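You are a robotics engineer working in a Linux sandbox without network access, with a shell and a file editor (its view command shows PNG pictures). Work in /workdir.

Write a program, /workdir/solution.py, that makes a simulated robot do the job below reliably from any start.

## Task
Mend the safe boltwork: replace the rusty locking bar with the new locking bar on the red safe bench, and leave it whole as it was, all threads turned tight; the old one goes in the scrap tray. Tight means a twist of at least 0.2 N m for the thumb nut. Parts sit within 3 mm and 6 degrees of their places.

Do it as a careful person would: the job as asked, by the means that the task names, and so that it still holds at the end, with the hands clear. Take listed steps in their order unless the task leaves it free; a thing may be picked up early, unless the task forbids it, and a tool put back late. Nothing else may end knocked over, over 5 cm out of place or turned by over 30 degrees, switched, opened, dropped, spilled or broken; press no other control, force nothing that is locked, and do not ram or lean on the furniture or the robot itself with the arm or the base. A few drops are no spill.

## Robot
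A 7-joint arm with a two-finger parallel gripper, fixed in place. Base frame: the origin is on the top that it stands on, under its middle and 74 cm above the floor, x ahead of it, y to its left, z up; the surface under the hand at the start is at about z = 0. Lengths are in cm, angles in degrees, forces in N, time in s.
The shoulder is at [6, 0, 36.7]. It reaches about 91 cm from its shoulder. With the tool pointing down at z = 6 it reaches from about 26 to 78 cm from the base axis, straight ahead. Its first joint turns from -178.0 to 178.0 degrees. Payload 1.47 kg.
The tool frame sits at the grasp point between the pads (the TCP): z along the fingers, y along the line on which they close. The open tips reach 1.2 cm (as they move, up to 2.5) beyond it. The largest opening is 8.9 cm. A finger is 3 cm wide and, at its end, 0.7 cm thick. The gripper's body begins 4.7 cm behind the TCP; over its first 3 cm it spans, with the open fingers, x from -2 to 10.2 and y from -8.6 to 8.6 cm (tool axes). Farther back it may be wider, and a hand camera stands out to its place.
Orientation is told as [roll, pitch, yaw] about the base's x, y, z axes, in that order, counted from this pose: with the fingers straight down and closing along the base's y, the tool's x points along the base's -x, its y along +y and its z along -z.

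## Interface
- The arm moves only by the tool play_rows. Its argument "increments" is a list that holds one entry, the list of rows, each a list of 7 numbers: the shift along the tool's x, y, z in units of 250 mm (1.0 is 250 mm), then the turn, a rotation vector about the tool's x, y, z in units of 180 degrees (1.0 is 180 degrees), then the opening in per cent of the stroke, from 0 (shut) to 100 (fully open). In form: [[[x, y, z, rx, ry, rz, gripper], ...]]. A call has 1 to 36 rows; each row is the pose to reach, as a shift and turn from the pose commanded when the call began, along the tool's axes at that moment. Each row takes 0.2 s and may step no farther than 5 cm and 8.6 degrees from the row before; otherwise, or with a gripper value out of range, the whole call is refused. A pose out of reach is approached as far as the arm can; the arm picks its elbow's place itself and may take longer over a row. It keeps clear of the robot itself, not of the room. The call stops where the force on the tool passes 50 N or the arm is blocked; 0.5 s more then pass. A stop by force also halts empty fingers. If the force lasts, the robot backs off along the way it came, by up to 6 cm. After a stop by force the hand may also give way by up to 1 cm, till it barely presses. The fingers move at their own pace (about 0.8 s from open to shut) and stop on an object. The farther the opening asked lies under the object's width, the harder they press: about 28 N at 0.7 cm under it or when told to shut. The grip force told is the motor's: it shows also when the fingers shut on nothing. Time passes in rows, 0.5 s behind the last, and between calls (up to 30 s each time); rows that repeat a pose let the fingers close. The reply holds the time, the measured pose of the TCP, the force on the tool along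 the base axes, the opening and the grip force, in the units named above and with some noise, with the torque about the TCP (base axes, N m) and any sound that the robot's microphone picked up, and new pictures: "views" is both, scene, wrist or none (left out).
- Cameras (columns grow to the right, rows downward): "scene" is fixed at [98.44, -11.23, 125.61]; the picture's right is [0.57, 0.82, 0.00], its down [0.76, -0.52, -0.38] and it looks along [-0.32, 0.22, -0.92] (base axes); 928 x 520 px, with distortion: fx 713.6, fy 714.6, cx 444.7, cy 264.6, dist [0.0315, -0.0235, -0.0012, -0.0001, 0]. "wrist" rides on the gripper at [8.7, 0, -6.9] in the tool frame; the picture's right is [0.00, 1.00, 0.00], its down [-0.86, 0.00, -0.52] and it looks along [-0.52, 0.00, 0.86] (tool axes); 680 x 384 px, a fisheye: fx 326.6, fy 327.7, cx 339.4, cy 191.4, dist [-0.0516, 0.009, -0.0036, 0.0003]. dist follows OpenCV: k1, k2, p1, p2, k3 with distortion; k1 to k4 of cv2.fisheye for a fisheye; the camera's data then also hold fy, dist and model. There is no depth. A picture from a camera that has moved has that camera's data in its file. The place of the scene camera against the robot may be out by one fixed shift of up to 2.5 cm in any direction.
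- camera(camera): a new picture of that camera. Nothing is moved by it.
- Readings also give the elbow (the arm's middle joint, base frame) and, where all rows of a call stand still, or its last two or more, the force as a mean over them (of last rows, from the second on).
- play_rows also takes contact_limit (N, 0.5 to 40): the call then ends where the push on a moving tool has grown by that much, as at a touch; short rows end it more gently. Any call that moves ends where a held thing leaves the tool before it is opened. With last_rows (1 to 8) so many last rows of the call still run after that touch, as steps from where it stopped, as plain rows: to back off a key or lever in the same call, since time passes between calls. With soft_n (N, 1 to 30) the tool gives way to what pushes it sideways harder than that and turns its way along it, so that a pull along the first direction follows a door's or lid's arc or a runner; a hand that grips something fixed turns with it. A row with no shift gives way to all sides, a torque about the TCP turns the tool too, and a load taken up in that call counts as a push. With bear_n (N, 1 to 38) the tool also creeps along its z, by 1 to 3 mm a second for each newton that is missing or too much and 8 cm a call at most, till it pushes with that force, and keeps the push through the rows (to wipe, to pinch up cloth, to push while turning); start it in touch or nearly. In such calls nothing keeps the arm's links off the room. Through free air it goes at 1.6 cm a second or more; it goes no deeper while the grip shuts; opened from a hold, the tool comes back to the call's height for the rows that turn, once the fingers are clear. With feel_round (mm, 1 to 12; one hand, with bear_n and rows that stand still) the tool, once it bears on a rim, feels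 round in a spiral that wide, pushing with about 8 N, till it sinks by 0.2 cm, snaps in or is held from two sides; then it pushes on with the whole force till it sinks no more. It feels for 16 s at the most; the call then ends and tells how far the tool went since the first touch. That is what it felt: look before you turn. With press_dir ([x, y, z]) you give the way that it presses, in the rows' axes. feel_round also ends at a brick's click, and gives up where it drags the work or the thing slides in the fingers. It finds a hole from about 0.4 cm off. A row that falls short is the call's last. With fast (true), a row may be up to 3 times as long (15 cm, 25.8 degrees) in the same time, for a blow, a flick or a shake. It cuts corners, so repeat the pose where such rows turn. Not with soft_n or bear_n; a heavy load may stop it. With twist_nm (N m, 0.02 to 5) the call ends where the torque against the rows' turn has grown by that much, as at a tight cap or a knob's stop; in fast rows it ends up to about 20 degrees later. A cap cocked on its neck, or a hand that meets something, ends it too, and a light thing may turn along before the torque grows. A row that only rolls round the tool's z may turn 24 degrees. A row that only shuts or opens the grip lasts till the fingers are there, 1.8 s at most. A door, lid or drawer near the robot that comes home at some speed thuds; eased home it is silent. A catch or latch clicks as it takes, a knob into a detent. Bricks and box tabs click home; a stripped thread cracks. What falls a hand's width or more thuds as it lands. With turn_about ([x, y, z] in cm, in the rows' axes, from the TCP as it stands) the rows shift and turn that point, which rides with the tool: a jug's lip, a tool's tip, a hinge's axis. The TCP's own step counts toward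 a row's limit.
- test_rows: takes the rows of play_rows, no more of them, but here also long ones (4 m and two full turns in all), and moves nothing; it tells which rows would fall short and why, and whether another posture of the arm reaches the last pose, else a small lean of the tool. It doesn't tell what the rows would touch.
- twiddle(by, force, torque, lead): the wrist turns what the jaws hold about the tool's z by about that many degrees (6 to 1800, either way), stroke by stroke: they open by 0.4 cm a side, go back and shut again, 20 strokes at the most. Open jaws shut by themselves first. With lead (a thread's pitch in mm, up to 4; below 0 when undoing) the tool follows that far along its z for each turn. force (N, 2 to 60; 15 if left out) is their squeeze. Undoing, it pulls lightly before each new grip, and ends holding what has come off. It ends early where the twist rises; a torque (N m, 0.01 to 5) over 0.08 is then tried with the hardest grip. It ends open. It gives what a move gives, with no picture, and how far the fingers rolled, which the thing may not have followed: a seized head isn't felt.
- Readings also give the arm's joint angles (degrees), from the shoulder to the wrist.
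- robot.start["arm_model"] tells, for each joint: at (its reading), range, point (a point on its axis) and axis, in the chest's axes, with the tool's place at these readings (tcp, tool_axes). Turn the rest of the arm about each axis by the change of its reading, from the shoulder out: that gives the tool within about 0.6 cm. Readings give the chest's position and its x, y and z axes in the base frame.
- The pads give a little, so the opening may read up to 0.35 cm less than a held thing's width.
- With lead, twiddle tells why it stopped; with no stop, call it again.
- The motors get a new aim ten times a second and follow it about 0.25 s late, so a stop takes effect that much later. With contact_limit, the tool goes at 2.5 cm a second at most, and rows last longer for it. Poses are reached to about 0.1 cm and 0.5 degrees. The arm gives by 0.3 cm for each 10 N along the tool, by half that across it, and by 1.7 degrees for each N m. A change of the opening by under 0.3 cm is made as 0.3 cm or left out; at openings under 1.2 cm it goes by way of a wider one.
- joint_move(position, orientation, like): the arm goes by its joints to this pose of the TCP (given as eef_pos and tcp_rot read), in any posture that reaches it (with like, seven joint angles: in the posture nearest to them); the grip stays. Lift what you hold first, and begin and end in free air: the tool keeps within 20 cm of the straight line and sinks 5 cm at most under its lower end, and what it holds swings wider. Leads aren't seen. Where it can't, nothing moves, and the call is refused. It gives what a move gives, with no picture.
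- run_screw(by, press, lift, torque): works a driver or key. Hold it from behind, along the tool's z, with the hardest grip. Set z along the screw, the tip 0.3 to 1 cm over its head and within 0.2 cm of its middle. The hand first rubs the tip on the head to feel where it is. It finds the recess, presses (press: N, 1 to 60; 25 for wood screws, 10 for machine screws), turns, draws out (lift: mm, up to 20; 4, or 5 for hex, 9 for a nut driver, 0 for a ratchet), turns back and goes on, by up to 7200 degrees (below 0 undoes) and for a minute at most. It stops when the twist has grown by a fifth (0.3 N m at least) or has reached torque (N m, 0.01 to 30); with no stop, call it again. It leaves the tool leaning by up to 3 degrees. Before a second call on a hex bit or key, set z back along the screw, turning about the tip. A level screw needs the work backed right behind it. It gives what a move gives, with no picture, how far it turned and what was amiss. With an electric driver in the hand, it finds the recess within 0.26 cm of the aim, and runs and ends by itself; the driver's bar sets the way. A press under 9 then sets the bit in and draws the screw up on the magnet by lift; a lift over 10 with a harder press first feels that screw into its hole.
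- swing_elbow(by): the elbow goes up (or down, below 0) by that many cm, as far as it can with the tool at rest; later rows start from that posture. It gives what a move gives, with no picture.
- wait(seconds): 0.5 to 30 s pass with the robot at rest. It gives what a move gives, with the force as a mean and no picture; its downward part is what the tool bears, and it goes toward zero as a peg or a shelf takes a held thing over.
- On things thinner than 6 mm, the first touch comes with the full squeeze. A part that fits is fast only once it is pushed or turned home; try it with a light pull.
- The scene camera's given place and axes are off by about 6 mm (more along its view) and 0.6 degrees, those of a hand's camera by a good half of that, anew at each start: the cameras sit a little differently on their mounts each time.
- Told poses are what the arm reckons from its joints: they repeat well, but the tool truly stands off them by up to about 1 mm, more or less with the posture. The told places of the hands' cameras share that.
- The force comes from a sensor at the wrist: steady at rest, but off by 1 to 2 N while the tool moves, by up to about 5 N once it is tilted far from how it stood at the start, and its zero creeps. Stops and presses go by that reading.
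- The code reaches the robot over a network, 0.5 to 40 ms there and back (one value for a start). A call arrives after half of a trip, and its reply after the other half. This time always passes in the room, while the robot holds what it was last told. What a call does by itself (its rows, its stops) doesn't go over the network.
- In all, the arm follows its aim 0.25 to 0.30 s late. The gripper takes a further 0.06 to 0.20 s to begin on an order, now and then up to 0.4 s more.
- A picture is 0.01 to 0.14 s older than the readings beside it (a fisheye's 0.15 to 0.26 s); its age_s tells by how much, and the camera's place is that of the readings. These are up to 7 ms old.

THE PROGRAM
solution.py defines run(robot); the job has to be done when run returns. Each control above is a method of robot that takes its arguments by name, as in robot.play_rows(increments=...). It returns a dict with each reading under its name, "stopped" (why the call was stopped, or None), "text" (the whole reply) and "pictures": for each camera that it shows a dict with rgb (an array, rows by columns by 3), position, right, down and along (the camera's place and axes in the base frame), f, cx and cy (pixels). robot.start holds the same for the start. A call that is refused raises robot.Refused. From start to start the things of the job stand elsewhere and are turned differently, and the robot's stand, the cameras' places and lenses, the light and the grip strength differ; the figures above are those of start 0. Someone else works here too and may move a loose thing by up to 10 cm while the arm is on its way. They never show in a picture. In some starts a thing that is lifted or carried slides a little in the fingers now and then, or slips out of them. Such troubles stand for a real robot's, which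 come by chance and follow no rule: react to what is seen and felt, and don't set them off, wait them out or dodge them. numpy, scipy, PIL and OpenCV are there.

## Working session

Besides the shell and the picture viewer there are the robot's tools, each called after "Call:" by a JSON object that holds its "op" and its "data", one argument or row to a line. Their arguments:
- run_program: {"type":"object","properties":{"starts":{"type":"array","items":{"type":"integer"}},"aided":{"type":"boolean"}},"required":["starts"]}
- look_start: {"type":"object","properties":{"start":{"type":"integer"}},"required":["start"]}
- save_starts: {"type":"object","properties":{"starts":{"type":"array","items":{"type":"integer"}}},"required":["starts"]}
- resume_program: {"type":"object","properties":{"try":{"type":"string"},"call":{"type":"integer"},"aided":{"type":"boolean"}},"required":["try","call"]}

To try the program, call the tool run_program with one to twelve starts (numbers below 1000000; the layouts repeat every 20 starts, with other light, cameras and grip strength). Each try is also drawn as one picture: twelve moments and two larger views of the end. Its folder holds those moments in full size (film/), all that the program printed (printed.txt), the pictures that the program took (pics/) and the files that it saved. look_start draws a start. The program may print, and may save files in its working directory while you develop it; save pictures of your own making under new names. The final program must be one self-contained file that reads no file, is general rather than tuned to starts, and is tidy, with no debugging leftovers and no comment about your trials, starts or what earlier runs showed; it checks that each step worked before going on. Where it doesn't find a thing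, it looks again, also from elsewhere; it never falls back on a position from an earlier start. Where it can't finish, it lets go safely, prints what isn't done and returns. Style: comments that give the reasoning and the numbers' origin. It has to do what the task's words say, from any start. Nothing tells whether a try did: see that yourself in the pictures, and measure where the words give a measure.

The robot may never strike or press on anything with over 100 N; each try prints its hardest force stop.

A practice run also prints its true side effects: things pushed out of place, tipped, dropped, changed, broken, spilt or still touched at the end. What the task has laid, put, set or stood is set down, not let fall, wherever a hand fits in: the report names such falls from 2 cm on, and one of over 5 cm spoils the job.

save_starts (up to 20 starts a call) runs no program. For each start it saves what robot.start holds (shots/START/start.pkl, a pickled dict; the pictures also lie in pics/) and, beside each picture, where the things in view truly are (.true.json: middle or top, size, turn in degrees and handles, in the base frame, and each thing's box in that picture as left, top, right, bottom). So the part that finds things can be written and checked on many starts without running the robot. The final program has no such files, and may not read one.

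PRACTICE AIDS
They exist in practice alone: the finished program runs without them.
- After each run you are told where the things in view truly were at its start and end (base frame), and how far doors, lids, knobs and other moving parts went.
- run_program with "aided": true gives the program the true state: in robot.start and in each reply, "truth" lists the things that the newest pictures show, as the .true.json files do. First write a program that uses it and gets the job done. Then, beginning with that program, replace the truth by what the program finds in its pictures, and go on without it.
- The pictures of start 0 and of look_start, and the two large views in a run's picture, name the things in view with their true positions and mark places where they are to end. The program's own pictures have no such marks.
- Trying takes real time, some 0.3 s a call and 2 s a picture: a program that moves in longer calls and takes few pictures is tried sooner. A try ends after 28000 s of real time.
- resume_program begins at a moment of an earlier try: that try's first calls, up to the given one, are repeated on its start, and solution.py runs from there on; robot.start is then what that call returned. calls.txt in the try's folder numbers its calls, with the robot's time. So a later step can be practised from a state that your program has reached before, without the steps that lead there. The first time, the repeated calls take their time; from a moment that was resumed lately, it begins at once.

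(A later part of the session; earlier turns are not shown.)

```bash
cd /workdir && cat src/d_planning.py | tail -n +151
```

```text
        covers = [(other.solid, other.place) for other in self.others(part) if other.stance[2, 3] > stance[2, 3] + 0.5]
        for cover in covers + [(CASE, self.case)] * (not self.on_case(stance)):
            views = [view.behind(*cover) for view in views]
        spread = np.array([1, 1, 0.4, 4, 6, 6])
        if part is self.tray:
            spread[2:5] = 0.01
        elif part.solid is NUT and lie is not part.lies[0]:
            spread[3:] = 25  # halfway to the next heading tried
        stance = fit_pose(views, part.solid, stance @ lie.pose, spread, (12, 8, 6, 4, 3, 2), stance) @ inv(lie.pose)
        # A tilt that moves no point by over 2 mm is within what the fit can tell.
        level = pose(stance[:3, 3], (0, 0, yaw_of(stance)))
        if np.abs(apply(stance, part.points) - apply(level, part.points)).max() < 0.2:
            resting = -part.lowest(lie.pose)
            stance = at_height(level, resting) if level[2, 3] < resting + 0.2 else level
        return likeness(views, part.solid, stance @ lie.pose), stance @ lie.pose

    def guesses(self, part, views, plan):
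        """Stances that a part may have, on the bench or dropped onto the case, but not in the leaflet's pictures."""
        for solid, place in [(other.solid, other.place) for other in self.others(part)] + [(CRANK, self.case)]:
            if solid.colour == part.solid.colour:
                views = [view.behind(solid, place) for view in views]
        found = sightings([view.behind(CASE, self.case) for view in views], part.solid, plan, 0, 3)
        if part not in (self.tray, self.new_bar):
            for floor in (STRAP_SEAT[2, 3], CASE_FLOOR + 0.5):
                found += sightings(views, part.solid, self.case_plan, floor, 2)
        return [place for _, place in found if self.clutter_under(place[None, :3, 3])[0] < 10]

    def recognise(self, part, views, plan):
        """Updates a part's place from these views; tells whether they show it."""
        def fits(stances, lies):
            for stance, lie in itertools.product(stances, lies):
                for yaw in lie.yaws:
                    score, place = self.refined(part, views, stance @ turn(z=yaw), lie)
                    yield score - 0.02 * (lie is not part.lies[0]), place, lie  # in doubt it is upright

        found = []
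        if part.place is not None:
            in_place = part.seat is not None and norm((part.place - part.seat)[:3, 3]) < 1
            found += fits([part.stance], part.lies[:1] if in_place else part.lies)
        if all(score < SURE for score, _, _ in found):
            found += fits(self.guesses(part, views, plan), part.lies)
        score, place, lie = max(found, key=lambda fit: fit[0], default=(0, None, None))
        if score < LIKELY:
            return False
        if part is self.strap and place[:3, 0] @ part.place[:3, 0] < 0:
            place = place @ turn(z=180)  # its two ends look alike
        part.place, part.lie = place, lie
        return True

    def unmoved(self, part, view):
        """Whether one view, in which the fingers may hide much of it, still shows a part at its place."""
        score, place = self.refined(part, [view], part.stance, part.lie)
        return score > 0.25 and norm((place - part.place)[:3, 3]) < 0.9

    def chart(self, views, load):
        """Notes how high things may stand where most views show neither wood nor a known thing.

        A small patch is taken for a small thing.  A large one may be the
        leaflet, which stands beside the case and rises by 2 for each 1 outward.
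        """
        plan = self.plan
        points = apply(self.case, np.dstack([plan.grid, np.zeros(self.clutter.shape)]))
        shown, explained = np.zeros((2,) + self.clutter.shape)
        for view in views:
            known = view.mask(CASE, self.case, 6) | (view.colour("wood") > 0.5)
            for part in self.others(load):
                known |= view.mask(part.solid, part.place, 8)
            pixels = view.project(points)
            shown += sample(~view.hidden, pixels)
            explained += sample(known & ~view.hidden, pixels)
        self.seen = shown > 0.5
        unknown = cv2.morphologyEx(np.uint8(explained < 0.45 * shown), cv2.MORPH_OPEN, np.ones((3, 3)))  # not stains
        patches = cv2.connectedComponents(unknown)[1]
        large = unknown * (np.bincount(patches.ravel())[patches] * plan.cell ** 2 > 60)

        def outward_sum(cells):
            total = np.cumsum(cells, 0, dtype=np.float32) * plan.cell
            return np.abs(total - total[np.argmin(np.abs(plan.ys))])

        behind = outward_sum(outward_sum(large) > 0)
        self.clutter = cv2.dilate(np.minimum(2.5 + 2 * behind, 28) * (unknown + behind > 0), np.ones((3, 3)))

    def clutter_under(self, points):
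        return self.plan.read(self.clutter, points)

    def gap(self, points, part):
        """The least distance from points to anything but the bench's top and the given part, up to 1."""
        clutter = self.clutter_under(points)
        gap = np.min(points[:, 2] - clutter, initial=1.0, where=clutter > 0)
        points = points[points[:, 2] < TRAVEL_HEIGHT]
        groups = [(self.case, CASE_SHELL + CASE_WORKS + BAR_REST)]
        for frame, boxes in groups + [(other.place, other.boxes) for other in self.others(part)]:
            low, high = np.array(boxes)[:, 0::2], np.array(boxes)[:, 1::2]
            local = apply(inv(frame), points)
            local = local[np.all((local > low.min(0) - 1) & (local < high.max(0) + 1), 1), None]
            gap = np.min(norm(np.maximum(np.maximum(low - local, local - high), 0), axis=-1), initial=gap)
        return gap

    def awkwardness(self, tool, part):
        """The cost of bringing the hand down to a pose at a part, and the opening to do it with."""
        back = tool @ shift(z=-APPROACH)
        if not (reachable(tool) and reachable(back)):
            return np.inf, None
        shut = apply(tool, hand_points(part.width))
        if shut[:, 2].min() < 0 or self.gap(shut, part) <= 0:
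            return np.inf, None
        way = [tool, tool @ shift(z=-1.2), tool @ shift(z=-2.4), back, shift(z=2) @ back, shift(z=4.5) @ back]

        # In the case all is known to a millimetre; loose things are known less well.
        wanted = 0.25 if tool[2, 3] > BAR_SEAT[2, 3] else 0.5

        def tightness(opening):
            points, gap = hand_points(opening), 1.0
            if apply(tool, points)[:, 2].min() < 0.04:
                return np.inf
            for frame in way:
                gap = min(gap, self.gap(apply(frame, points), part))
                if gap < 0.08:
                    return np.inf
            return 4 * max(0.0, wanted - gap)

        cost, opening = cheapest([(0, round(part.width + 1.4, 1)), (0.7, round(part.width + 0.7, 1))], tightness)
        return cost + abs(swing_and_lean(tool)[0]) / 300, opening

    def best_goal(self, part, held, goals):
        """The (cost, pose) to set a held part down at.  The hand may stay 2 mm high, as the part is let down by touch."""
        return cheapest(goals, lambda goal: self.awkwardness(shift(z=0.2) @ goal @ inv(held), part)[0])

    def best_grip(self, part, goals):
        """A grip, in the part's frame, that suits where it lies and, if one does, also where it is to go."""
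        def extra_cost(grip):
            cost = self.awkwardness(part.place @ grip, part)[0]
            return cost + min(4, self.best_goal(part, inv(grip), goals)[0]) if goals and cost < np.inf else cost

        grip = cheapest([(cost, inv(part.lie.pose) @ grip) for cost, grip in part.lie.grips], extra_cost)[1]
        if grip is None:
            raise Trouble(f"the fingers can't get at the {part.name}")
        return grip

    def way_out(self, part, points):
        """Shifts that bring a gripped part out from under the case's edge, or away from its feet."""
        if self.on_case(part.place):
            return []
        lift = 0.5 * UP
        least = min(0.3, self.gap(points + lift, part)) - 0.03
        for distance, angle in [(0, 0), *itertools.product((1.5, 3, 5, 7.5, 10), range(0, 360, 30))]:
            aside = self.case[:3, :3] @ apply(turn(z=angle), (distance, 0, 0))
            if (all(self.gap(points + aside + z * UP, part) > 0.3 for z in range(1, 9))
                    and all(self.gap(points + lift + aside * share, part) > max(least, 0)
                            for share in (0.2, 0.4, 0.6, 0.8, 1))):
                return [lift, lift + aside] if distance else []
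        return []

    def parking(self, part):
        """Free places on the bench as (cost, pose): roomy, near the case and well within reach."""
        taken = (self.clutter > 0) | ~self.seen
        groups = [(self.case, CASE_SHELL + BAR_REST)] + [(other.place, other.boxes) for other in self.others(part)]
        for frame, boxes in groups:
            for box in boxes:
                taken |= self.plan.covered(apply(frame, cloud([box], 50)))
        room = self.plan.distance_to(taken)
        looming = cv2.dilate(self.clutter, np.ones((75, 75)))  # within the 11 cm that the camera stands out
        stances = []
        for x, y in self.plan.grid[::5, ::5][room[::5, ::5] > 3]:
            spot = apply(self.case, (x, y, 0))
            # Along the arm, a part can be gripped with the hand leant outward as well;
            # across it, the new bar can be gripped either way round.
            heading = bearing(spot) + 90 * (part in (self.strap, self.new_bar))
            stance = pose((*spot[:2], -part.lowest(np.eye(4))), (0, 0, heading))
            spare = self.plan.read(room, apply(stance, part.points)).min()
            radius = norm((spot - SHOULDER)[:2])
            way = np.hypot(x - 5, y) + 2 * self.plan.read(looming, np.linspace(spot, self.case[:3, 3])).max()
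            cost = 0.6 * max(0, 5 - spare) + 0.2 * max(0, radius - 63, 38 - radius) + 0.06 * way
            if spare > 1.5:
                stances += [(cost, stance @ turn(z=yaw)) for yaw in range(0, 360, 45 if part.solid is NUT else 180)]
        if part.solid is not NUT:
            return [(cost, stance @ part.lie.pose) for cost, stance in by_cost(stances)]
        # A nut goes down as near upright as its grip allows, if need be from a few millimetres up.
        attitudes = []
        for tilt, drop in itertools.product((0, 14, -14, 90, -90, 104, -104, 180), (0, 0.6)):
            tilted = turn(y=tilt) @ shift(z=-NUT_MIDDLE)
            attitudes.append((abs(tilt) / 15 + 2 * drop, shift(z=drop - part.lowest(tilted)) @ tilted))
        return by_cost([(cost + more, stance @ attitude)
                        for cost, stance in by_cost(stances)[:800] for more, attitude in attitudes])

    def tray_places(self, part):
        """Poses of a bar on the tray's floor as (cost, pose); a round bar may go in rolled."""
        inner = np.array(TRAY_HALF) - TRAY_WALL
        goals = []
        for x, y, yaw in itertools.product((0, 1.2, -1.2), (0, 1.2, -1.2, 2.2, -2.2), (0, 15, -15, 30, -30)):
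            spare = np.min(inner - np.abs(apply(pose((x, y, 0), (0, 0, yaw)), part.points)[:, :2]))
            for flip, roll, pitch in itertools.product((0, 180), (0, 10, -10, 20, -20, 30, -30), (0, 8, -8, 16, -16)):
                # Leant either way, the bar or the lower finger touches the floor with the bar's middle so much higher.
                higher = max(BAR_HALF * np.sin(np.radians(abs(pitch))), 2.2 * np.sin(np.radians(abs(roll))))
                stance = pose((x, y, TRAY_FLOOR + 1 + higher), (0, 0, yaw + flip)) @ turn(y=pitch) @ turn(x=roll)
                cost = max(0, 2 - spare) + 2 * higher + (abs(roll) + abs(pitch)) / 50
                if spare > 0.6:
                    goals.append((cost, self.tray.place @ stance @ part.lie.pose))
        return by_cost(goals)

    def way_round(self, part, start, end):
        """Tool poses that take a nut or bar in or out over the front wall, so that it can't fall among the works."""
        def spot(tool):
            return (inv(self.case) @ tool @ part.held)[:3, 3]

        inner, outer = sorted((start, end), key=lambda tool: off_case(spot(tool)))
        (x, y, _), (outer_x, outer_y, _) = spot(inner), spot(outer)
        if part in (self.strap, self.carrier) or off_case(spot(inner)) > 0 or off_case(spot(outer)) == 0:
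            return []
        corners = [(8, y)] + [(8, 16 * np.sign(outer_y))] * int(outer_x < 4)
        way = [at_height(self.case @ shift(a - x, b - y) @ inv(self.case) @ inner, outer[2, 3]) for a, b in corners]
        return [tool for tool in (way if inner is start else way[::-1]) if reachable(tool)]
```

```bash
cd /workdir && cat src/e_handling.py src/f_job.py
```

```text
# --------------------------------------------------------------- handling

HOVER = 2.8  # over a seat; the strap then clears the studs, the tallest thing to pass, by 8 mm


def overview(point):
    """A pose some 40 up, well over the leaflet, from which the hand camera looks straight down."""
    return viewpoint(point, 0, 50, 25, 0)


class Handler:
    """Finds, picks up and sets down parts."""

    def __init__(self, robot):
        self.hand = Hand(robot)
        self.bench = None

    def raised(self, tool):
        """A pose lifted clear of everything; beside the case a part is carried low, in case it slips."""
        points = apply(tool, self.hand.bulk())
        beside = off_case(apply(inv(self.bench.case), points)) if self.hand.load else 0
        floor = np.maximum(np.interp(beside, (1, 5), (TRAVEL_HEIGHT, CARRYING_HEIGHT)),
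                           self.bench.clutter_under(points) + 2)
        return shift(z=max(0, np.max(floor - points[:, 2]))) @ tool

    def rise(self):
        target = self.raised(self.hand.tool)
        if target[2, 3] > self.hand.tool[2, 3] + 0.4:
            self.hand.reach(target, limit=20)  # a part may rub on its pins

    def travel(self, target):
        hand = self.hand
        self.rise()
        for waypoint in self.bench.way_round(hand.load, hand.tool, target) if hand.load else []:
            hand.cross(waypoint, self.raised)
        hand.cross(target, self.raised)
        hand.reach(target)
        hand.reach(target)  # makes up for the last millimetre

    def withdraw(self):
        self.hand.reach(self.hand.tool @ shift(z=-APPROACH), limit=10)

    def look_at(self, point, swing=0, distance=16, pitch=0, aside=0):
        self.rise()
        self.hand.cross(viewpoint(point, swing, distance, pitch, aside), self.raised)
        view, load = self.hand.look(), self.hand.load
        return view.behind(load.solid, load.place, 12) if load else view

    def spot_case(self):
        """The case's rough pose; the arm swings elsewhere while it hides the case or faces away from it."""
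        hand = self.hand
        hand.move(at_height(hand.tool, max(42, hand.tool[2, 3])))  # well over the leaflet
        for angle in (None, 0, 55, -55, 110, -110):
            if angle is not None:
                hand.unfold(overview(apply(turn(z=angle), (55, 0, 0))))
            for camera in ("scene", "wrist"):
                case = find_case(View(hand.robot.camera(camera=camera)["pictures"][camera]))
                if case is not None:
                    return case
        raise Trouble("the boltwork is nowhere to be seen")

    def get_bearings(self):
        """Measures the case's pose, the bench's colour and the hand camera's place."""
        hand = self.hand
        case = self.spot_case()
        hand.unfold(overview(case[:3, 3]))
        view = hand.look()
        hand.wood = view.wood = view.bench_chroma()
        case = find_case(view)
        if case is None:
            raise Trouble("the hand camera doesn't show the boltwork")
        self.bench = Bench(case)
        views = [self.look_at(apply(case, (-4, 0, 8)), *angles)
                 for angles in [(0, 25, 0), (-80, 16, 0), (-80, 16, 25), (0, 16, 25), (0, 16, 0), (80, 16, 0)]]
        case, hand.correction = calibrate(views, case)
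        if likeness(views, CARRIER, case @ CARRIER_SEAT) < LIKELY:
            raise Trouble("the close views of the boltwork don't agree")
        self.bench = Bench(case)
        self.survey()
        return True

    def survey(self):
        """Looks over the whole bench for all that lies loose."""
        bench = self.bench
        views = [self.look_at(apply(bench.case, (x, y, 0)), 0, 46, 25)
                 for x, y in [(-14, 10), (6, 8), (6, -14), (-14, -18)]]
        for part in bench.parts:
            fitted = part.seat is not None and part.place is not None and bench.seated(part)
            if part is not self.hand.load and not fitted:
                bench.recognise(part, views, bench.plan)
        bench.chart(views, self.hand.load)

    def locate(self, part):
        """Measures a part's place from two sides; searches for it if it is gone."""
        hand = self.hand
        if hand.twisted and not hand.load:
            self.rise()
            hand.cross(overview(self.bench.case[:3, 3]), self.raised)
            hand.unfold(hand.tool)
        distance, aside = (22, 9) if hand.load else (16, 0)  # past what is in the fingers
        for swings in [(-40, 40), (55, -25), (-70, 10), (80, 0)]:
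            if part.place is not None:
                expected = at_height(part.place, min(part.place[2, 3], CASE_TOP))[:3, 3]
                views = [self.look_at(expected, swing, distance, aside=np.sign(swing) * aside) for swing in swings]
                if self.bench.recognise(part, views, Plan(shift(*expected[:2]), (-20, 20), (-20, 20), 0.25)):
                    if norm(part.place[:2, 3] - expected[:2]) < 3:
                        return
                    continue
            self.survey()
        raise Trouble(f"the {part.name} is nowhere to be seen")

    def grip(self, part, held):
        """Shuts the fingers on a part and checks by their opening that it is between them."""
        hand, opening = self.hand, self.hand.opening
        hand.jaws(0)
        if abs(hand.width - part.width) > 0.45:  # the pads give by up to 0.35
            hand.jaws(opening)
            self.withdraw()
            raise Trouble(f"the fingers missed the {part.name}")
        self.hold(part, held)

    def hold(self, part, held):
        if part.solid is NUT:  # it is round, so its y axis may as well be the line of closing
            held = held @ turn(z=np.degrees(np.arctan2(-held[1, 0], held[1, 1])))
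        part.gripped = part.held = held
        part.place = self.hand.tool @ held
        self.hand.load, self.hand.opening = part, 0

    def take(self, part, goals=()):
        """Picks up a part that has just been located, in a grip that suits the goals if there is one."""
        hand, bench = self.hand, self.bench
        grip = bench.best_grip(part, goals)
        hand.jaws(bench.awkwardness(part.place @ grip, part)[1])
        self.travel(part.place @ grip @ shift(z=-APPROACH))
        if not bench.unmoved(part, hand.look()):
            raise Trouble(f"the {part.name} is no longer where it was")
        hand.reach(part.place @ grip)
        # The pads centre the part between them; what the hand has missed by along them remains.
        missed = (inv(hand.tool) @ part.place @ grip)[:3, 3]
        self.grip(part, shift(missed[0], 0, missed[2]) @ inv(grip))
        start = hand.tool
        for offset in bench.way_out(part, apply(start, hand.bulk())):
            hand.reach(shift(*offset) @ start, limit=12)

    def measure_grip(self, part):
        """Sees how a part now sits in the fingers; returns whether it has slid.

        Between flat pads it can only shift along them and turn about the line of closing.
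        """
        view, tool = self.hand.look(), self.hand.tool
        pads = tool @ shift(z=fingertip(part.width) - 0.5)
        # A nut is too small for one picture to tell its distance.
        depths = [0] if part.solid is NUT else np.linspace(-0.3, 0.9, 9)
        slides = [pose((x, 0, z), (0, pitch, 0))
                  for x, z, pitch in itertools.product(np.linspace(-1.5, 1.5, 41), depths, np.linspace(-24, 24, 33))]
        places = pads @ np.array(slides) @ inv(pads) @ part.place
        corners = np.insert(cloud(part.boxes, 50), 3, 1, axis=1).T
        distances = norm((places - part.place) @ corners, axis=1).max(1)
        # The farther a slide, the better it has to fit to be believed; under 3 mm it may be the fit's own error.
        best = np.argmax(edge_strength(view, part.solid, places) - 0.08 * np.sqrt(distances))
        slid = distances[best] > 0.3
        if slid:
            part.place = places[best]
        if part.solid in (STRAP, CARRIER):  # their holes have only a millimetre of play
            part.place = fit_pose([view], part.solid, part.place, (0.15, 0.1, 0.05, 0.5, 1.5, 1), (6, 4, 3, 2), tool)
        part.held = inv(tool) @ part.place
        return slid

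    def hover(self, part, goals):
        """Brings the held part to just over the best of its goals and returns that goal."""
        for _ in range(4):
            goal = self.bench.best_goal(part, part.held, goals)[1]
            if goal is None:
                raise Trouble(f"the {part.name} can't be fitted from this grip")
            self.travel(shift(z=HOVER) @ goal @ inv(part.held))
            if not self.measure_grip(part):
                self.hand.reach(shift(z=HOVER) @ goal @ inv(part.held))
                return goal
        raise Trouble(f"the {part.name} keeps sliding in the fingers")

    def lower(self, part, goal):
        """Lets the held part down until it bears; returns how high it then stands over its goal."""
        if not self.hand.touch_down(HOVER + 1.5):
            raise Trouble(f"nothing bears the {part.name} where it should")
        return part.place[2, 3] - goal[2, 3]

    def press(self, **manner):
        """Bears straight down with 7 N for two seconds, which a part's grip stands without sliding."""
        tool = self.hand.tool
        self.hand.move(*[tool] * 10, bear_n=7, press_dir=(-tool[2, :3]).tolist(), **manner)

    def let_go(self, part):
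        opening = self.bench.awkwardness(shift(z=0.3) @ self.hand.tool, part)[1]
        self.hand.release(opening or part.width + 0.7)
        self.withdraw()

    def hover_to_lay(self, part, goals):
        """Like hover, where no exact fit is needed: a part that has slid and can't be levelled goes down askew."""
        self.rise()
        self.measure_grip(part)
        for held in (part.held, part.gripped):
            goal = self.bench.best_goal(part, held, goals)[1]
            if goal is not None:
                sag = part.lowest(goal) - part.lowest(goal @ inv(held) @ part.held)
                self.travel(shift(z=HOVER + sag) @ goal @ inv(held))
                return goal
        raise Trouble(f"there is no room to set the {part.name} down")

    def lay_down(self, part, goal, floor):
        """Lets go of the held part if it gets down to this floor, give or take an unseen slide."""
        self.lower(part, goal)
        if part.lowest(part.place) > floor + 0.5:
            self.measure_grip(part)
        if part.lowest(part.place) > floor + 1.2:
            return False
        self.let_go(part)
        part.place = pose((*goal[:2, 3], floor - part.lowest(np.eye(4))), (0, 0, yaw_of(goal))) @ part.lie.pose
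        return True

    def park(self, part):
        """Sets the held part down on a free place of the bench."""
        if not self.lay_down(part, self.hover_to_lay(part, self.bench.parking(part)), 0):
            self.survey()
            raise Trouble(f"the {part.name} came to bear above the bench")


# ---------------------------------------------------------------- the job

LEAD = 1.25         # mm a turn: the nut rises 7 mm in 5.6 turns
THREAD_START = 0.7  # over its seat a nut rests on the thread, steadied by the stud's plain end
NUT_GRIP = 2.8      # the TCP over a nut's foot, which leaves the fingertips 3 mm over the strap
TIGHT = 0.35        # safely over the 0.2 N m asked for
SQUEEZE = 30


class Job(Handler):
    """The steps.  Each first looks or feels how things stand and returns True
    only if they are as they should be; otherwise it acts and is called again."""

    def steps(self):
        yield "finding the boltwork", self.get_bearings
        for number in (0, 1):
            yield f"taking thumb nut {number + 1} off", lambda n=number: self.take_off(self.bench.nuts[n])
        yield "taking the guide strap off", lambda: self.take_off(self.bench.strap)
        yield "taking the bolt carrier off", lambda: self.take_off(self.bench.carrier)
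        yield "laying the rusty bar in the scrap tray", self.scrap_bar
        yield "fitting the new bar", self.fit_bar
        yield "refitting the bolt carrier", lambda: self.fit_plate(self.bench.carrier)
        yield "refitting the guide strap", lambda: self.fit_plate(self.bench.strap)
        for number in (0, 1):
            yield f"tightening thumb nut {number + 1}", lambda n=number: self.fit_nut(self.bench.nuts[n])
        yield "checking that the rusty bar is still in the tray", self.scrap_bar

    def insist(self, step):
        """Repeats a step until it reports success.

        After trouble, a part left in the fingers is put down to be gripped
        afresh; if trouble goes on, something may have been moved unseen.
        """
        troubles = []
        for _ in range(10):
            try:
                if self.hand.load:
                    self.park(self.hand.load)
                if len(troubles) > 1 and step != self.get_bearings:
                    self.survey()
                if step():
                    return
            except Trouble as trouble:
                troubles.append(trouble)
                print(f"Trying again: {trouble}.")
        raise troubles[-1] if troubles else Trouble("a part never came to lie right")

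    def take_off(self, part):
        self.locate(part)
        if not self.bench.on_case(part.place):
            return True
        if part.solid is NUT and self.bench.on_stud(part):
            self.run_nut(part, "come off", by=-1800, lead=-LEAD)
            self.hold(part, shift(z=NUT_GRIP) @ DOWN)
        else:
            self.take(part)
        self.park(part)
        return False

    def run_nut(self, nut, ending, **turning):
        """Twiddles a nut along its stud until the robot gives this reason for stopping."""
        hand = self.hand
        hand.jaws(nut.width + 1.2)

        def on_nut(swing):
            return tool_pose((*nut.seat[:2, 3], max(nut.place[2, 3], nut.seat[2, 3]) + NUT_GRIP), swing)

        self.travel(on_nut(0))
        for _ in range(6):  # a call makes about 2.5 turns
            stopped = hand.call("twiddle", force=SQUEEZE, **turning)
            hand.opening = hand.width
            if ending in stopped:
                return
            if stopped:
                raise Trouble(f"turning the thumb nut ended early: {stopped}")
            # The strokes let the hand wander by a millimetre, so it is centred again.
            nut.place = fit_pose([hand.look()], NUT, nut.place, (0.02, 0.02, 0.5, 0.1, 0.1, 0.1), (16, 10, 6, 4, 2))
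            hand.reach(on_nut(swing_and_lean(hand.tool)[0]))
        raise Trouble("the thumb nut doesn't follow the fingers")

    def scrap_bar(self):
        bench, bar = self.bench, self.bench.rusty_bar
        self.locate(bench.tray)
        self.locate(bar)
        if bench.in_tray(bar):
            return True
        self.take(bar, bench.tray_places(bar))
        for _ in range(3):
            goal = self.hover_to_lay(bar, bench.tray_places(bar))
            if bench.unmoved(bench.tray, self.hand.look()) and self.lay_down(bar, goal, TRAY_FLOOR):
                return False
            self.locate(bench.tray)
        raise Trouble("the rusty bar didn't get down to the tray's floor")

    def fit_bar(self):
        """Polished steel is hard to see in the steel case, so there the bar is checked by touch."""
        bar = self.bench.new_bar
        if self.bench.over_slot(bar):
            self.lift_bar_out()
        self.lay_bar_in()
        if not bar.upright:
            self.roll_bar_upright()
        return self.pinch_pin(7.45, 90)

    def lay_bar_in(self):
        """Lays the new bar in its slot a little forward, as its head clears the stop by only 1 mm."""
        bar = self.bench.new_bar
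        self.locate(bar)
        goals = [[(0, bar.seat @ shift(x=forward) @ bar.lie.pose)] for forward in (0.3, 0.7)]
        self.take(bar, goals[0])
        for options in goals:
            if self.lower(bar, self.hover(bar, options)) > 0.2:
                self.press(soft_n=2)  # the slot's edges guide the round shank in
            if bar.place[2, 3] < bar.seat[2, 3] + 0.3:
                self.let_go(bar)
                return
        raise Trouble("the new bar didn't go down into its slot")

    def lift_bar_out(self):
        """Feels for the new bar in its slot and parks it where it can be seen."""
        bar = self.bench.new_bar
        between_walls = self.fingertips_at(-3.3, 5.4)
        self.rise()
        self.hand.jaws(3.4)
        bar.place = None  # if it isn't there, it has to be sought
        self.travel(between_walls)
        self.grip(bar, inv(between_walls) @ bar.seat @ bar.lie.pose)
        self.park(bar)

    def fingertips_at(self, x, z, yaw=0):
        """The upright tool with its fingertips at this point of the middle slot, closing across it at yaw 0."""
        poses = [self.bench.case @ pose((x, 0, z), (0, 0, yaw + flip)) @ DOWN @ shift(z=-fingertip(1.8))
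                 for flip in (0, 180)]
        return min(poses, key=lambda tool: abs(swing_and_lean(tool)[0]))

    def pinch_pin(self, z, yaw):
        """Shuts the fingertips on the new bar's pin, which draws it to its place; tells whether it was there."""
        hand = self.hand
        self.rise()
        hand.jaws(3.6)
        self.travel(self.fingertips_at(CARRIER_SEAT[0, 3], z, yaw))
        for opening in (2.0, 1.3, 0):  # by stages, so that the pin is pushed and not struck
            hand.jaws(opening)
        found = 0.3 < hand.width < 1.1
        hand.jaws(2.0)
        self.withdraw()
        return found

    def roll_bar_upright(self):
        """Rolls a bar that lies on its side.  In the slot, unlike on the bench, the
        hand can lean by 30 degrees either way; a pinch at the pin does the rest."""
        hand, bar = self.hand, self.bench.new_bar
        upright, toward_pin = self.fingertips_at(-3.3, 5.75), bar.lie.pose[1, 2]

        def leant(angle):
            return bar.seat @ turn(x=toward_pin * angle) @ inv(bar.seat) @ upright

        self.rise()
        hand.jaws(2.9)
        self.travel(leant(-30) @ shift(z=-APPROACH))
        hand.reach(leant(-30))
        self.grip(bar, inv(hand.tool) @ bar.place)
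        lift = shift(z=0.6)  # the head's corners sweep 0.4 below its faces
        hand.reach(lift @ leant(-30), limit=12)
        hand.move(*[lift @ leant(angle) for angle in range(-26, 31, 4)], contact_limit=12)
        hand.touch_down(1.0)
        hand.release(2.9)
        bar.place, bar.lie = bar.seat, bar.lies[0]
        self.withdraw()
        self.pinch_pin(7.9, 0)

    def put_on_pins(self, part, goals):
        """Lowers the held part over its pins or studs, feeling round for them if it lands on top."""
        for _ in range(2):
            goal = self.hover(part, goals)
            if self.lower(part, goal) > 0.3:
                self.press(feel_round=4)
            if part.place[2, 3] - goal[2, 3] < 0.3:
                self.let_go(part)
                return
        raise Trouble(f"the {part.name} didn't go down onto its seat")

    def fit_plate(self, plate):
        self.locate(plate)
        if self.bench.seated(plate):
            return True
        goals = [(0, plate.seat)]
        self.take(plate, goals)
        self.put_on_pins(plate, goals)
        return False

    def fit_nut(self, nut):
        self.locate(nut)
        if not self.bench.on_stud(nut):
            if not nut.upright or self.bench.on_case(nut.place):
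                self.take(nut)
                self.park(nut)
                return False
            goals = [(0, nut.seat @ pose((0, 0, THREAD_START), (0, 0, yaw))) for yaw in range(0, 360, 30)]
            self.take(nut, goals)
            self.put_on_pins(nut, goals)
            return False
        self.run_nut(nut, "torque asked for", by=1800, lead=LEAD, torque=TIGHT)
        self.withdraw()
        self.locate(nut)
        if not self.bench.seated(nut):
            raise Trouble("the thumb nut is tight before it is down")
        return True

    def stand_clear(self):
        """Lets down whatever is still held where the hand is, and lifts the hand away."""
        hand = self.hand
        if hand.load:
            hand.touch_down(hand.tool[2, 3])
            hand.release(hand.width + 1)
        hand.move(at_height(hand.tool, max(30, hand.tool[2, 3])))


def run(robot):
    job = Job(robot)
    steps = list(job.steps())
    try:
        while steps:
            job.insist(steps[0][1])
            steps.pop(0)
        print("The boltwork is mended.")
    except Trouble as trouble:
        print(f"Stopped because {trouble}. Not done: {'; '.join(name for name, _ in steps)}.")
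    try:
        job.stand_clear()
    except Trouble as trouble:
        print(f"The hand couldn't be lifted clear: {trouble}.")
```

```bash
cd /workdir && cat tmp/dev.py tmp/build.sh tmp/replay.py tmp/t17.py tmp/ed.py; ls runs/011_start25; cat runs/011_start25/printed.txt | head -30
```

```text
# ---- dev hooks
import pickle as _pk, time as _time, traceback as _tb
np.set_printoptions(precision=2, suppress=True, linewidth=200)
_LOG=[];_REC=[];_S={}
_OFF={'thumb nut':(0,0,-.8),'guide strap':(0,0,-.35),'bolt carrier':(2.55,0,-.35),'locking bar':(0,0,-.65),'rusty locking bar':(0,0,-.65),'scrap tray':(0,0,-1.2)}
_print=print
def _log(*a):
    s=f"[{len(_REC)} {_S.get('t',0):.0f}] "+' '.join(str(round(float(x),2)) if isinstance(x,(float,np.floating)) else str(x) for x in a);_LOG.append(s)
    if _S.get('echo'): _print(s)
def print(*a): _log('##',*a);_print(f'[{len(_REC)}]',*a)
class _Robot:
    def __init__(s,r): s.r=r;s.start=r.start;s.Refused=r.Refused
    def __getattr__(s,n):
        def f(**k):
            try: o=getattr(s.r,n)(**k)
            except s.r.Refused as e:
                _REC.append((n,k,str(e)));raise
            d=dict(o);d['pictures']={c:dict(p,rgb=cv2.imencode('.png',np.asarray(p['rgb'],np.uint8))[1]) for c,p in (o.get('pictures') or {}).items()};_REC.append((n,k,d))
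            if 'time_s' in o:_S['t']=o['time_s']
            if o.get('pictures'):_S['truth']=o.get('truth')
            st=o.get('stopped')
            if n=='twiddle': _log('twiddle',o.get('fingers rolled'),o['eef_pos'][2],o['width'],st)
            elif st and 'changed by as much' not in st: _log('STOP',n,st.split(';')[0],o.get('width'),o.get('eef_pos'))
            if 'heard' in o['text']: _log('HEARD',o.get('heard'))
            if 'out of reach' in o['text']: _log('OUT OF REACH')
            return o
        return f
def _cf(b,T):
    e=inv(b.case)@T;return np.r_[e[:3,3],yaw_of(e),tilt_of(e)].round(1)
def _err(part):
    n=part.name.replace('new ','');c=apply(part.place,-np.array(_OFF[n]))
    T=[t for t in _S.get('truth') or [] if t['name']==n and 'centre' in t]
    if not T: return ''
    t=min(T,key=lambda t:norm(t['centre']-c));m=2 if n in('scrap tray',) else 1
    return f"err {(c-t['centre']).round(2)} yaw {wrap(m*(yaw_of(part.place)-t['yaw']))/m:.0f} truetilt {t['tilt']}"
def _wrap(cls,name,after):
    f=getattr(cls,name)
    def g(s,*a,**k):
        t=_time.time();r=f(s,*a,**k);_S['dt']=round(_time.time()-t,1);after(s,r,*a);return r
    setattr(cls,name,g)
_wrap(Bench,'refined',lambda s,r,p,v,g,l:(_S.setdefault('sc',[]).append((round(r[0],2),[l is x for x in p.lies].index(True))),len(v)==1 and _log(' check',p.name,_S.pop('sc'),norm((r[1]-p.place)[:3,3]))))
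_wrap(Bench,'recognise',lambda s,r,p,v,pl:_log(' see' if len(v)<4 else ' survey',p.name,r,' '.join('%.2f/%d'%x for x in sorted(set(_S.pop('sc',[])))[::-1][:3]),*((_cf(s,p.place),_err(p)) if r else ()),_S['dt']))
_wrap(Bench,'best_grip',lambda s,r,p,g:_log(' grip',p.name,r[:3,3],rotvec_of(r@DOWN).round(),np.array(s.awkwardness(p.place@r,p)),_S['dt']))
_wrap(Bench,'way_out',lambda s,r,*a:r and _log(' way out',r[-1]))
_wrap(Handler,'measure_grip',lambda s,r,p:_log(' held',p.name,'SLID' if r else '',(p.held-p.gripped)[:3,3],'turn',rotvec_of(p.held@inv(p.gripped))[1],_err(p)))
_wrap(Handler,'lower',lambda s,r,p,g:_log(' lower',p.name,r,_cf(s.bench,g)))
_wrap(Hand,'unfold',lambda s,r,*a:_log(' unfold',np.round(s.reading['joint angles'])))
_wrap(Handler,'press',lambda s,r,*a:_log(' pressed',_cf(s.bench,s.hand.load.place)))
_wrap(Job,'pinch_pin',lambda s,r,*a:_log(' pinch',a,r))
_run=run
def run(robot):
    try: _run(_Robot(robot))
    except Exception: _print(_tb.format_exc()[-1500:]);_LOG.append(_tb.format_exc())
    open('log.txt','w').write('\n'.join(_LOG)+'\n')
    _pk.dump(({k:v for k,v in robot.start.items() if k!='pictures'},_REC),open('rec.pkl','wb'))
#!/bin/bash
cd /workdir
cat src/[a-z]_*.py > solution.py
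[ "$1" = final ] || cat tmp/dev.py >> solution.py
python -c "import solution" && wc -l solution.py; rm -rf __pycache__
import glob,sys
exec(''.join(open(f).read() for f in sorted(glob.glob('/workdir/src/[a-z]_*.py')))+open('/workdir/tmp/dev.py').read())
_src=open('/workdir/tmp/lib.py').read();exec(_src[_src.index('from data'):])
class End(BaseException): pass
def rundir(d): return glob.glob(f'/workdir/runs/{d}')[0]
def record(d): return pickle.load(open(rundir(d)+'/rec.pkl','rb'))
def withpics(d,i,o):
    o=dict(o);o['pictures']={c:dict(p,rgb=cv2.imdecode(p['rgb'],1)) for c,p in o['pictures'].items()};return o
class Fake:
    class Refused(Exception): pass
    def __init__(s,d,stop): s.d=d;s.start,s.rec=record(d);s.i=0;s.stop=stop
    def __getattr__(s,n):
        def f(**k):
            if s.i>=min(s.stop,len(s.rec)): raise End
            m,_,o=s.rec[s.i];s.i+=1
            if m!=n: _print('DIVERGED at',s.i,m,n);raise End
            if isinstance(o,str): raise s.Refused(o)
            return withpics(s.d,s.i,o)
        return f
def replay(d,stop=1e9,echo=False):
    _S['echo']=echo;_REC.clear();job=Job(_Robot(Fake(d,stop)))
    try:
        for n,s in job.steps(): job.insist(s)
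    except (End,Trouble): pass
    _S['echo']=True
    return job
def viewat(d,i,job):
    "view of call i (1-based) with the hand put at the reading before it"
    rec=record(d)[1];h=job.hand
    h.reading=[o for n,k,o in rec[:i] if 'eef_pos' in o][-1]
    class R:
        def camera(s,**k): return withpics(d,i,rec[i-1][2])
    r=h.robot;h.robot=R();v=h.look();h.robot=r;return v
P=_print
__all__=[k for k in globals() if not k.startswith('__')]
# recognition of tipped parts on recorded view pairs of an old run
from replay import *
import re,time
def setup(d):
    rec=record(d)[1];cams=[i+1 for i,r in enumerate(rec) if r[0]=='camera' and 'wrist' in r[2]['pictures']]
    job=Job(Fake(d,0));v=viewat(d,cams[0],job);job.hand.wood=v.wood=v.bench_chroma()
    case,job.hand.correction=calibrate([viewat(d,c,job) for c in cams[1:7]],find_case(v));job.bench=Bench(case);return job,rec,cams
if __name__=='__main__':
  _S['echo']=True
  for d in sys.argv[2:]:
    job,rec,cams=setup(d);b=job.bench
    for l in open(rundir(d)+'/log.txt'):
        m=re.match(r'\[(\d+) \d+\]  see ('+sys.argv[1]+r') True \[.*?\] \[(.*?)\].*truetilt (\d+)',l)
        if not m: continue
        c=int(m[1]);x=np.array(m[3].split(),float);p=[p for p in b.parts if p.name==m[2]][0]
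        p.place=b.case@pose(x[:3],(0,0,x[3]));p.lie=p.lies[0];_S['truth']=rec[c-1][2]['truth'];_S['t']=c
        b.recognise(p,[viewat(d,k,job) for k in cams[cams.index(c)-1:cams.index(c)+1]],Plan(shift(*p.place[:2,3]),(-20,20),(-20,20),.25))
def ed(f,*pairs):
    p='/workdir/src/'+f if not f.startswith('/') else f;s=open(p).read()
    for a,b in zip(pairs[::2],pairs[1::2]):
        if isinstance(a,tuple):
            assert s.count(a[0])==1,('start',s.count(a[0]),a[0]);i=s.index(a[0]);j=s.index(a[1],i+len(a[0])) if a[1] else len(s);s=s[:i]+b+s[j:]
        else:
            assert s.count(a)==1,(s.count(a),a);s=s.replace(a,b)
    open(p,'w').write(s)
calls.txt
film
film.png
pics
printed.txt
solution.py
{} 705.4 [51.77, -16.25, 9.29] [0.6, 0.0, 134.6] [-1.6, -1.6, -1.8]  [([52.1, -16.4, 8.2], 2)]
{'bear_n': 7, 'soft_n': 2} 708.3 [51.71, -16.43, 7.99] [0.6, 0.4, 134.6] [-2.3, -1.8, 3.0]  [([52.0, -16.6, 6.9], 2)]
{} 713.3 [51.72, -16.27, 9.73] [0.5, -0.1, 134.7] [-0.6, -0.3, -2.4]  [([52.0, -16.4, 8.6], 2)]
{} 714.4 [51.5, -16.55, 9.74] [0.5, -0.1, 134.8] [-0.5, -0.3, -2.3]  [([51.8, -16.7, 8.6], 2)]
{'contact_limit': 4} 716.3 [51.6, -16.5, 8.8] [0.4, 0.0, 135.0] [0.6, 0.5, -2.7] stopped in row 7: the force on the tool changed by as much as was aske [([51.9, -16.7, 7.7], 2)]
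{'bear_n': 7, 'soft_n': 2} 719.2 [51.58, -16.49, 7.96] [0.3, 0.3, 134.9] [1.2, 0.2, 2.9]  [([51.9, -16.6, 6.9], 2)]
{} 724.2 [51.53, -16.45, 9.69] [0.4, 0.1, 134.8] [-0.7, 0.0, -2.3]  [([51.8, -16.6, 8.6], 2)]
{} 725.3 [51.77, -16.16, 9.69] [0.4, 0.1, 134.9] [-0.9, -0.1, -2.4]  [([52.1, -16.3, 8.6], 2)]
{'contact_limit': 4} 726.8 [51.77, -16.25, 9.22] [0.5, 0.3, 134.5] [-1.7, -1.6, -1.7] stopped in row 5: the force on the tool changed by as much as was aske [([52.1, -16.4, 8.1], 2)]
{'bear_n': 7, 'feel_round': 4} 745.7 [51.89, -16.75, 7.76] [0.1, 0.4, 135.6] [1.5, 0.3, 5.2]  [([52.2, -16.9, 6.9], 0)]
```

```bash
cd /workdir/tmp && timeout 550 python t17.py 'new locking bar' 009_start26 009_start29 009_start37 010_start25 010_start26 010_start30 010_start37 010_start36 2>&1 | tail -60
```

```text
[0 188]  see new locking bar True 0.83/0 0.81/1 0.78/2 [ -10.4  -11.3    1.  -169.2    0. ] err [ 0.13 -0.12 -0.05] yaw 1 truetilt 0 0.2
[0 201]  see new locking bar True 0.83/1 0.83/0 0.78/2 [ -11.    -9.9    1.  -171.8    0. ] err [ 0.79 -0.11  0.65] yaw 1 truetilt 90 0.3
[0 205]  see new locking bar True 0.82/1 0.82/0 0.78/2 [ -11.    -9.8    1.  -172.9    0. ] err [ 0.71 -0.16  0.65] yaw 0 truetilt 90 0.2
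[0 209]  see new locking bar True 0.80/1 0.80/0 0.75/2 [ -11.    -9.8    1.  -172.9    0. ] err [ 0.71 -0.15  0.65] yaw 0 truetilt 90 0.2
[0 213]  see new locking bar True 0.82/1 0.82/0 0.78/2 [ -10.9   -9.8    1.  -172.8    0. ] err [ 0.71 -0.06  0.65] yaw 0 truetilt 90 0.2
[0 217]  see new locking bar True 0.80/1 0.80/0 0.76/2 [ -11.    -9.8    1.  -172.9    0. ] err [ 0.71 -0.13  0.65] yaw 0 truetilt 90 0.2
[0 221]  see new locking bar True 0.82/1 0.82/0 0.78/2 [ -11.    -9.8    1.  -172.9    0. ] err [ 0.71 -0.16  0.65] yaw 0 truetilt 90 0.2
[0 225]  see new locking bar True 0.80/1 0.80/0 0.76/2 [ -11.    -9.8    1.  -172.9    0. ] err [ 0.71 -0.12  0.65] yaw 0 truetilt 90 0.2
[0 229]  see new locking bar True 0.77/1 0.77/0 0.74/2 [ -11.    -9.7    1.  -172.9    0. ] err [ 0.68 -0.17  0.65] yaw 0 truetilt 90 0.2
[0 233]  see new locking bar True 0.80/1 0.80/0 0.76/2 [ -11.    -9.8    1.  -172.7    0. ] err [ 0.72 -0.15  0.65] yaw 0 truetilt 90 0.4
[0 214]  see new locking bar True 0.84/2 0.80/1 0.76/0 [ -4.8  13.8   0.8 150.9  90.5] err [-0.39 -0.65 -0.94] yaw -0 truetilt 0 0.2
[0 165]  see new locking bar True 0.79/2 0.79/0 0.77/1 [ 11.7 -12.8   1.4  95.7   4.1] err [-0.13 -0.16  0.05] yaw -1 truetilt 3 0.2
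[0 204]  see new locking bar True 0.77/0 0.75/2 0.75/1 [ 16.6 -15.    1.    5.6   0. ] err [ 0.02 -0.17 -0.05] yaw 0 truetilt 0 0.2
[0 222]  see new locking bar True 0.78/0 0.76/2 0.76/1 [ 16.6 -14.9   1.3   5.4   0. ] err [ 0.05 -0.17  0.19] yaw -0 truetilt 0 0.2
[0 240]  see new locking bar True 0.76/0 0.74/1 0.73/2 [ 16.6 -15.    1.    5.3   0. ] err [ 0.04 -0.19 -0.05] yaw -0 truetilt 0 0.3
[0 255]  see new locking bar True 0.75/0 0.73/1 0.72/2 [ 16.6 -15.    1.    5.3   0. ] err [-0.01 -0.18 -0.05] yaw -0 truetilt 0 0.2
[0 273]  see new locking bar True 0.76/0 0.74/2 0.74/1 [ 16.6 -14.9   1.    5.3   0. ] err [ 0.05 -0.17 -0.05] yaw -0 truetilt 0 0.2
[0 291]  see new locking bar True 0.74/2 0.74/1 0.74/0 [ 16.6 -14.9   1.    5.5   0. ] err [ 0.06 -0.17 -0.05] yaw 0 truetilt 0 0.2
[0 306]  see new locking bar True 0.76/0 0.74/2 0.73/1 [ 16.6 -15.    1.    5.2   0. ] err [ 0.02 -0.19 -0.05] yaw -0 truetilt 0 0.2
[0 321]  see new locking bar True 0.77/0 0.75/2 0.75/1 [ 16.6 -15.    1.    5.2   0. ] err [ 0.01 -0.2  -0.05] yaw -0 truetilt 0 0.2
[0 336]  see new locking bar True 0.78/0 0.76/2 0.76/1 [ 16.6 -15.    1.    5.3   0. ] err [ 0.   -0.18 -0.05] yaw -0 truetilt 0 0.2
[0 169]  see new locking bar True 0.83/0 0.81/1 0.80/2 [ -10.3  -11.3    1.  -169.2    0. ] err [ 0.13 -0.1  -0.05] yaw 1 truetilt 0 0.2
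[0 190]  see new locking bar True 0.78/0 0.74/2 0.74/1 [ -3.   16.5   1.  177.5   0. ] err [ 0.16 -0.15 -0.05] yaw 0 truetilt 0 0.2
[0 233]  see new locking bar True 0.80/0 0.77/1 0.76/2 [  0.   16.5   1.  177.3   2.5] err [ 0.21 -0.09 -0.  ] yaw 0 truetilt 0 0.2
[0 261]  see new locking bar True 0.79/0 0.76/2 0.76/1 [  0.1  16.4   1.1 177.2   3.5] err [ 0.08 -0.07  0.02] yaw -0 truetilt 0 0.2
[0 289]  see new locking bar True 0.80/0 0.77/1 0.76/2 [  0.2  16.5   1.  177.3   2.2] err [ 0.13 -0.11 -0.03] yaw 0 truetilt 0 0.2
[0 348]  see new locking bar True 0.81/0 0.78/2 0.77/1 [  0.3  16.6   1.  177.3   2.3] err [ 0.16 -0.1  -0.04] yaw 0 truetilt 0 0.2
[0 376]  see new locking bar True 0.81/0 0.77/2 0.76/1 [  0.1  16.7   1.  178.6   2.1] err [ 0.15 -0.09 -0.02] yaw 0 truetilt 0 0.2
[0 165]  see new locking bar True 0.77/0 0.74/2 0.71/1 [ 16.8  -6.6   1.7 132.1   0. ] err [-0.07  0.19  0.1 ] yaw -3 truetilt 11 0.2
[0 185]  see new locking bar True 0.86/0 0.82/2 0.82/1 [-26.9 -18.    1.  123.4   0. ] err [ 0.04  0.02 -0.05] yaw 0 truetilt 0 0.3
[0 213]  see new locking bar True 0.84/0 0.81/2 0.81/1 [-27.  -18.    1.  123.1   0. ] err [-0.01  0.08 -0.05] yaw -0 truetilt 0 0.2
[0 241]  see new locking bar True 0.85/0 0.82/1 0.81/2 [-27.  -18.    1.  123.1   0. ] err [-0.03  0.08 -0.05] yaw -0 truetilt 0 0.2
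[0 269]  see new locking bar True 0.84/0 0.80/2 0.80/1 [-26.9 -18.1   1.  123.6   0. ] err [ 0.06  0.05 -0.05] yaw 0 truetilt 0 0.2
[0 297]  see new locking bar True 0.83/0 0.81/1 0.79/2 [-27.  -18.1   1.  123.5   0. ] err [ 0.06  0.11 -0.05] yaw 0 truetilt 0 0.2
[0 325]  see new locking bar True 0.86/0 0.82/2 0.82/1 [-27.  -18.    1.  122.9   0. ] err [ 0.02  0.13 -0.05] yaw -0 truetilt 0 0.3
[0 353]  see new locking bar True 0.86/0 0.82/2 0.82/1 [-27.  -18.1   1.  123.    0. ] err [ 0.01  0.09 -0.05] yaw -0 truetilt 0 0.2
[0 381]  see new locking bar True 0.85/0 0.82/2 0.81/1 [-26.9 -18.1   1.  123.5   0. ] err [-0.02  0.03 -0.05] yaw 0 truetilt 0 0.4
[0 409]  see new locking bar True 0.85/0 0.81/2 0.81/1 [-26.8 -18.1   1.  123.    0. ] err [ 0.02  0.   -0.05] yaw -0 truetilt 0 0.3
[0 183]  see new locking bar True 0.73/2 0.70/0 0.69/1 [ 13.7  -3.6   1.4 -37.6  90.5] err [-0.06  0.01 -0.12] yaw -0 truetilt 90 0.3
[0 174]  see new locking bar True 0.82/0 0.79/2 0.78/1 [  15.2  -11.4    1.5 -139.     4.3] err [-0.02 -0.14  0.22] yaw -0 truetilt 5 0.2
```

```bash
cd /workdir/tmp && timeout 550 python t17.py 'thumb nut' 010_start37 2>&1 | tail -60; nproc; cat lib.py
```

```text
[0 28]  see thumb nut True 0.73/0 [-0.1 -2.5  8.   0.2  0. ] err [-0.07 -0.03  0.01] yaw 1 truetilt 0 0.1
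[0 47]  see thumb nut True 0.85/1 0.84/1 0.82/1 [-10.2  -6.1   6.1  -4.5  70.8] err [-0.45  1.34 -1.64] yaw 5 truetilt 112 0.7
[0 51]  see thumb nut True 0.84/1 0.81/1 0.78/1 [ -8.2  -7.7   8.3 -96.6 111.3] err [ 0.03 -0.07  0.03] yaw -87 truetilt 112 0.3
[0 71]  see thumb nut True 0.83/1 0.73/1 0.70/1 [ -6.8 -16.6   1.3  -2.8  90. ] err [0.01 0.03 0.08] yaw 91 truetilt 90 0.3
[0 75]  see thumb nut True 0.71/0 0.70/2 0.69/1 [-0.   2.5  8.  -0.3  0. ] err [-0.05 -0.    0.03] yaw -0 truetilt 0 0.2
[0 100]  see thumb nut True 0.90/0 0.89/2 0.87/1 [  6.  -15.   -0.  -25.1   0. ] err [-0.03 -0.06  0.  ] yaw -23 truetilt 0 0.4
[0 318]  see thumb nut True 0.87/1 0.84/1 0.74/1 [ -6.8 -16.6   1.3  -3.5  90. ] err [-0.04 -0.02  0.08] yaw 90 truetilt 90 0.3
[0 331]  see thumb nut True 0.85/1 0.84/1 0.71/1 [ -6.7 -17.1   1.3  12.7  90. ] err [-0.13 -0.13  0.08] yaw 92 truetilt 90 0.3
[0 352]  see thumb nut True 0.85/1 0.84/1 0.74/1 [ -6.9 -17.3   1.3  98.6  90. ] err [ 0.04 -0.08  0.08] yaw 90 truetilt 90 0.3
[0 382]  see thumb nut True 0.83/1 0.83/0 0.82/2 [13.1  1.4 -0.  -0.   0. ] err [ 0.04 -0.03  0.  ] yaw -165 truetilt 0 0.3
[0 402]  see thumb nut True 0.85/1 0.81/1 0.79/1 [ 13.3 -19.3   1.3  -1.2  90. ] err [-0.09 -0.12  0.08] yaw -89 truetilt 90 0.5
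2
import glob
exec(''.join(open(f).read() for f in sorted(glob.glob('/workdir/src/[a-z]_*.py'))))
from data import *
np.set_printoptions(precision=2,suppress=True,linewidth=200)
def overlay(v,items,crop=None,sc=3):
    im=cv2.resize(v.rgb.astype(np.uint8),None,fx=sc,fy=sc,interpolation=cv2.INTER_CUBIC)
    h=cv2.resize(v.hidden.astype(np.uint8),None,fx=sc,fy=sc,interpolation=cv2.INTER_NEAREST)
    cv2.drawContours(im,cv2.findContours(h,cv2.RETR_LIST,cv2.CHAIN_APPROX_NONE)[0],-1,(255,0,255),1)
    for solid,place in items:
        sh=v.faces(solid,place);E=solid.edges
        for e,c in ((E[sh[E[:,2]]&sh[E[:,3]]&(np.sum(solid.normals[E[:,2]]*solid.normals[E[:,3]],1)<.5)],(0,255,255)),(E[sh[E[:,2]]&~sh[E[:,3]]],(0,255,0))):
            for q in (v.project(apply(place,solid.points[e[:,:2]].mean(1)))+.5)*sc-.5: cv2.circle(im,tuple(int(round(t)) for t in q),1 if sc>2 else 0,c,-1)
    if crop is not None:
        if len(crop)==2:
            c=v.project(items[0][1][:3,3]).astype(int);x=int(np.clip(c[0]-crop[0]//2,0,v.rgb.shape[1]-crop[0]));y=int(np.clip(c[1]-crop[1]//2,0,v.rgb.shape[0]-crop[1]));crop=(x,y,x+crop[0],y+crop[1])
        im=im[int(crop[1]*sc):int(crop[3]*sc),int(crop[0]*sc):int(crop[2]*sc)]
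    return im
def truecase(i):
    t=truth(i)['strap'];return pose((*t['centre'][:2],0),(0,0,t['yaw']))
CAL=pickle.load(open('/workdir/tmp/cal.pk','rb'))
def mk(p,i,wood=View.WOOD):
    v=View(p,wood,CAL[i][1]);l=p['last'];w=l['width']
    T=np.eye(4);T[:3,:3]=Rotation.from_euler('xyz',l['tcp_rot'],degrees=True).as_matrix()@np.diag([-1,1,-1]);T[:3,3]=l['eef_pos'];v.tool=T
    for a in (0,180): v=v.behind(FINGER,T@turn(z=a)@shift(0,w/2,fingertip(w)))
    return v
def woodof(i):
    v=mk(load(i,'*_over')[1],i);c=v.chroma()[~v.hidden];w=View.WOOD
    for r in (.15,.08): w=np.median(c[norm(c-w,axis=1)<r],0)
    return w
def truebar(i):
    t=truth(i)['bar'];c=np.array(t['centre'],float)
    if t['tilt']<45: c[2]-=.65
    return pose(c,(0,0,t['yaw']))
def wire(v,frame,boxes,sc=3,crop=None,im=None):
    if im is None: im=cv2.resize(np.clip(v.rgb*1.4,0,255).astype(np.uint8),None,fx=sc,fy=sc,interpolation=cv2.INTER_CUBIC)
    for b in boxes:
        C=np.array(list(itertools.product(b[:2],b[2:4],b[4:])),float)
        for i,j in itertools.combinations(range(8),2):
            if (C[i]!=C[j]).sum()==1:
                q=(v.project(apply(frame,np.linspace(C[i],C[j],12)))+.5)*sc-.5
                cv2.polylines(im,[np.round(q).astype(np.int32)],False,(0,255,0),1)
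    if crop is not None:
        c=v.project(apply(frame,crop[0])).astype(int);x=int(np.clip(c[0]-crop[1]//2,0,v.rgb.shape[1]-crop[1]));y=int(np.clip(c[1]-crop[2]//2,0,v.rgb.shape[0]-crop[2]))
        im=im[int(y*sc):int((y+crop[2])*sc),int(x*sc):int((x+crop[1])*sc)]
    return im
OFF={'thumb nut':(0,0,-.8),'guide strap':(0,0,-.35),'bolt carrier':(2.55,0,-.35),'locking bar':(0,0,-.65),'rusty locking bar':(0,0,-.65)}
SOL={'thumb nut':NUT,'guide strap':STRAP,'bolt carrier':CARRIER,'locking bar':NEW_BAR,'rusty locking bar':RUSTY_BAR}
def truepart(p,name,near):
    t=min([t for t in p['truth'] if t['name']==name and 'centre' in t],key=lambda t:norm(np.array(t['centre'])-near))
    return pose(t['centre'],(0,0,t['yaw']))@shift(*OFF[name])
```

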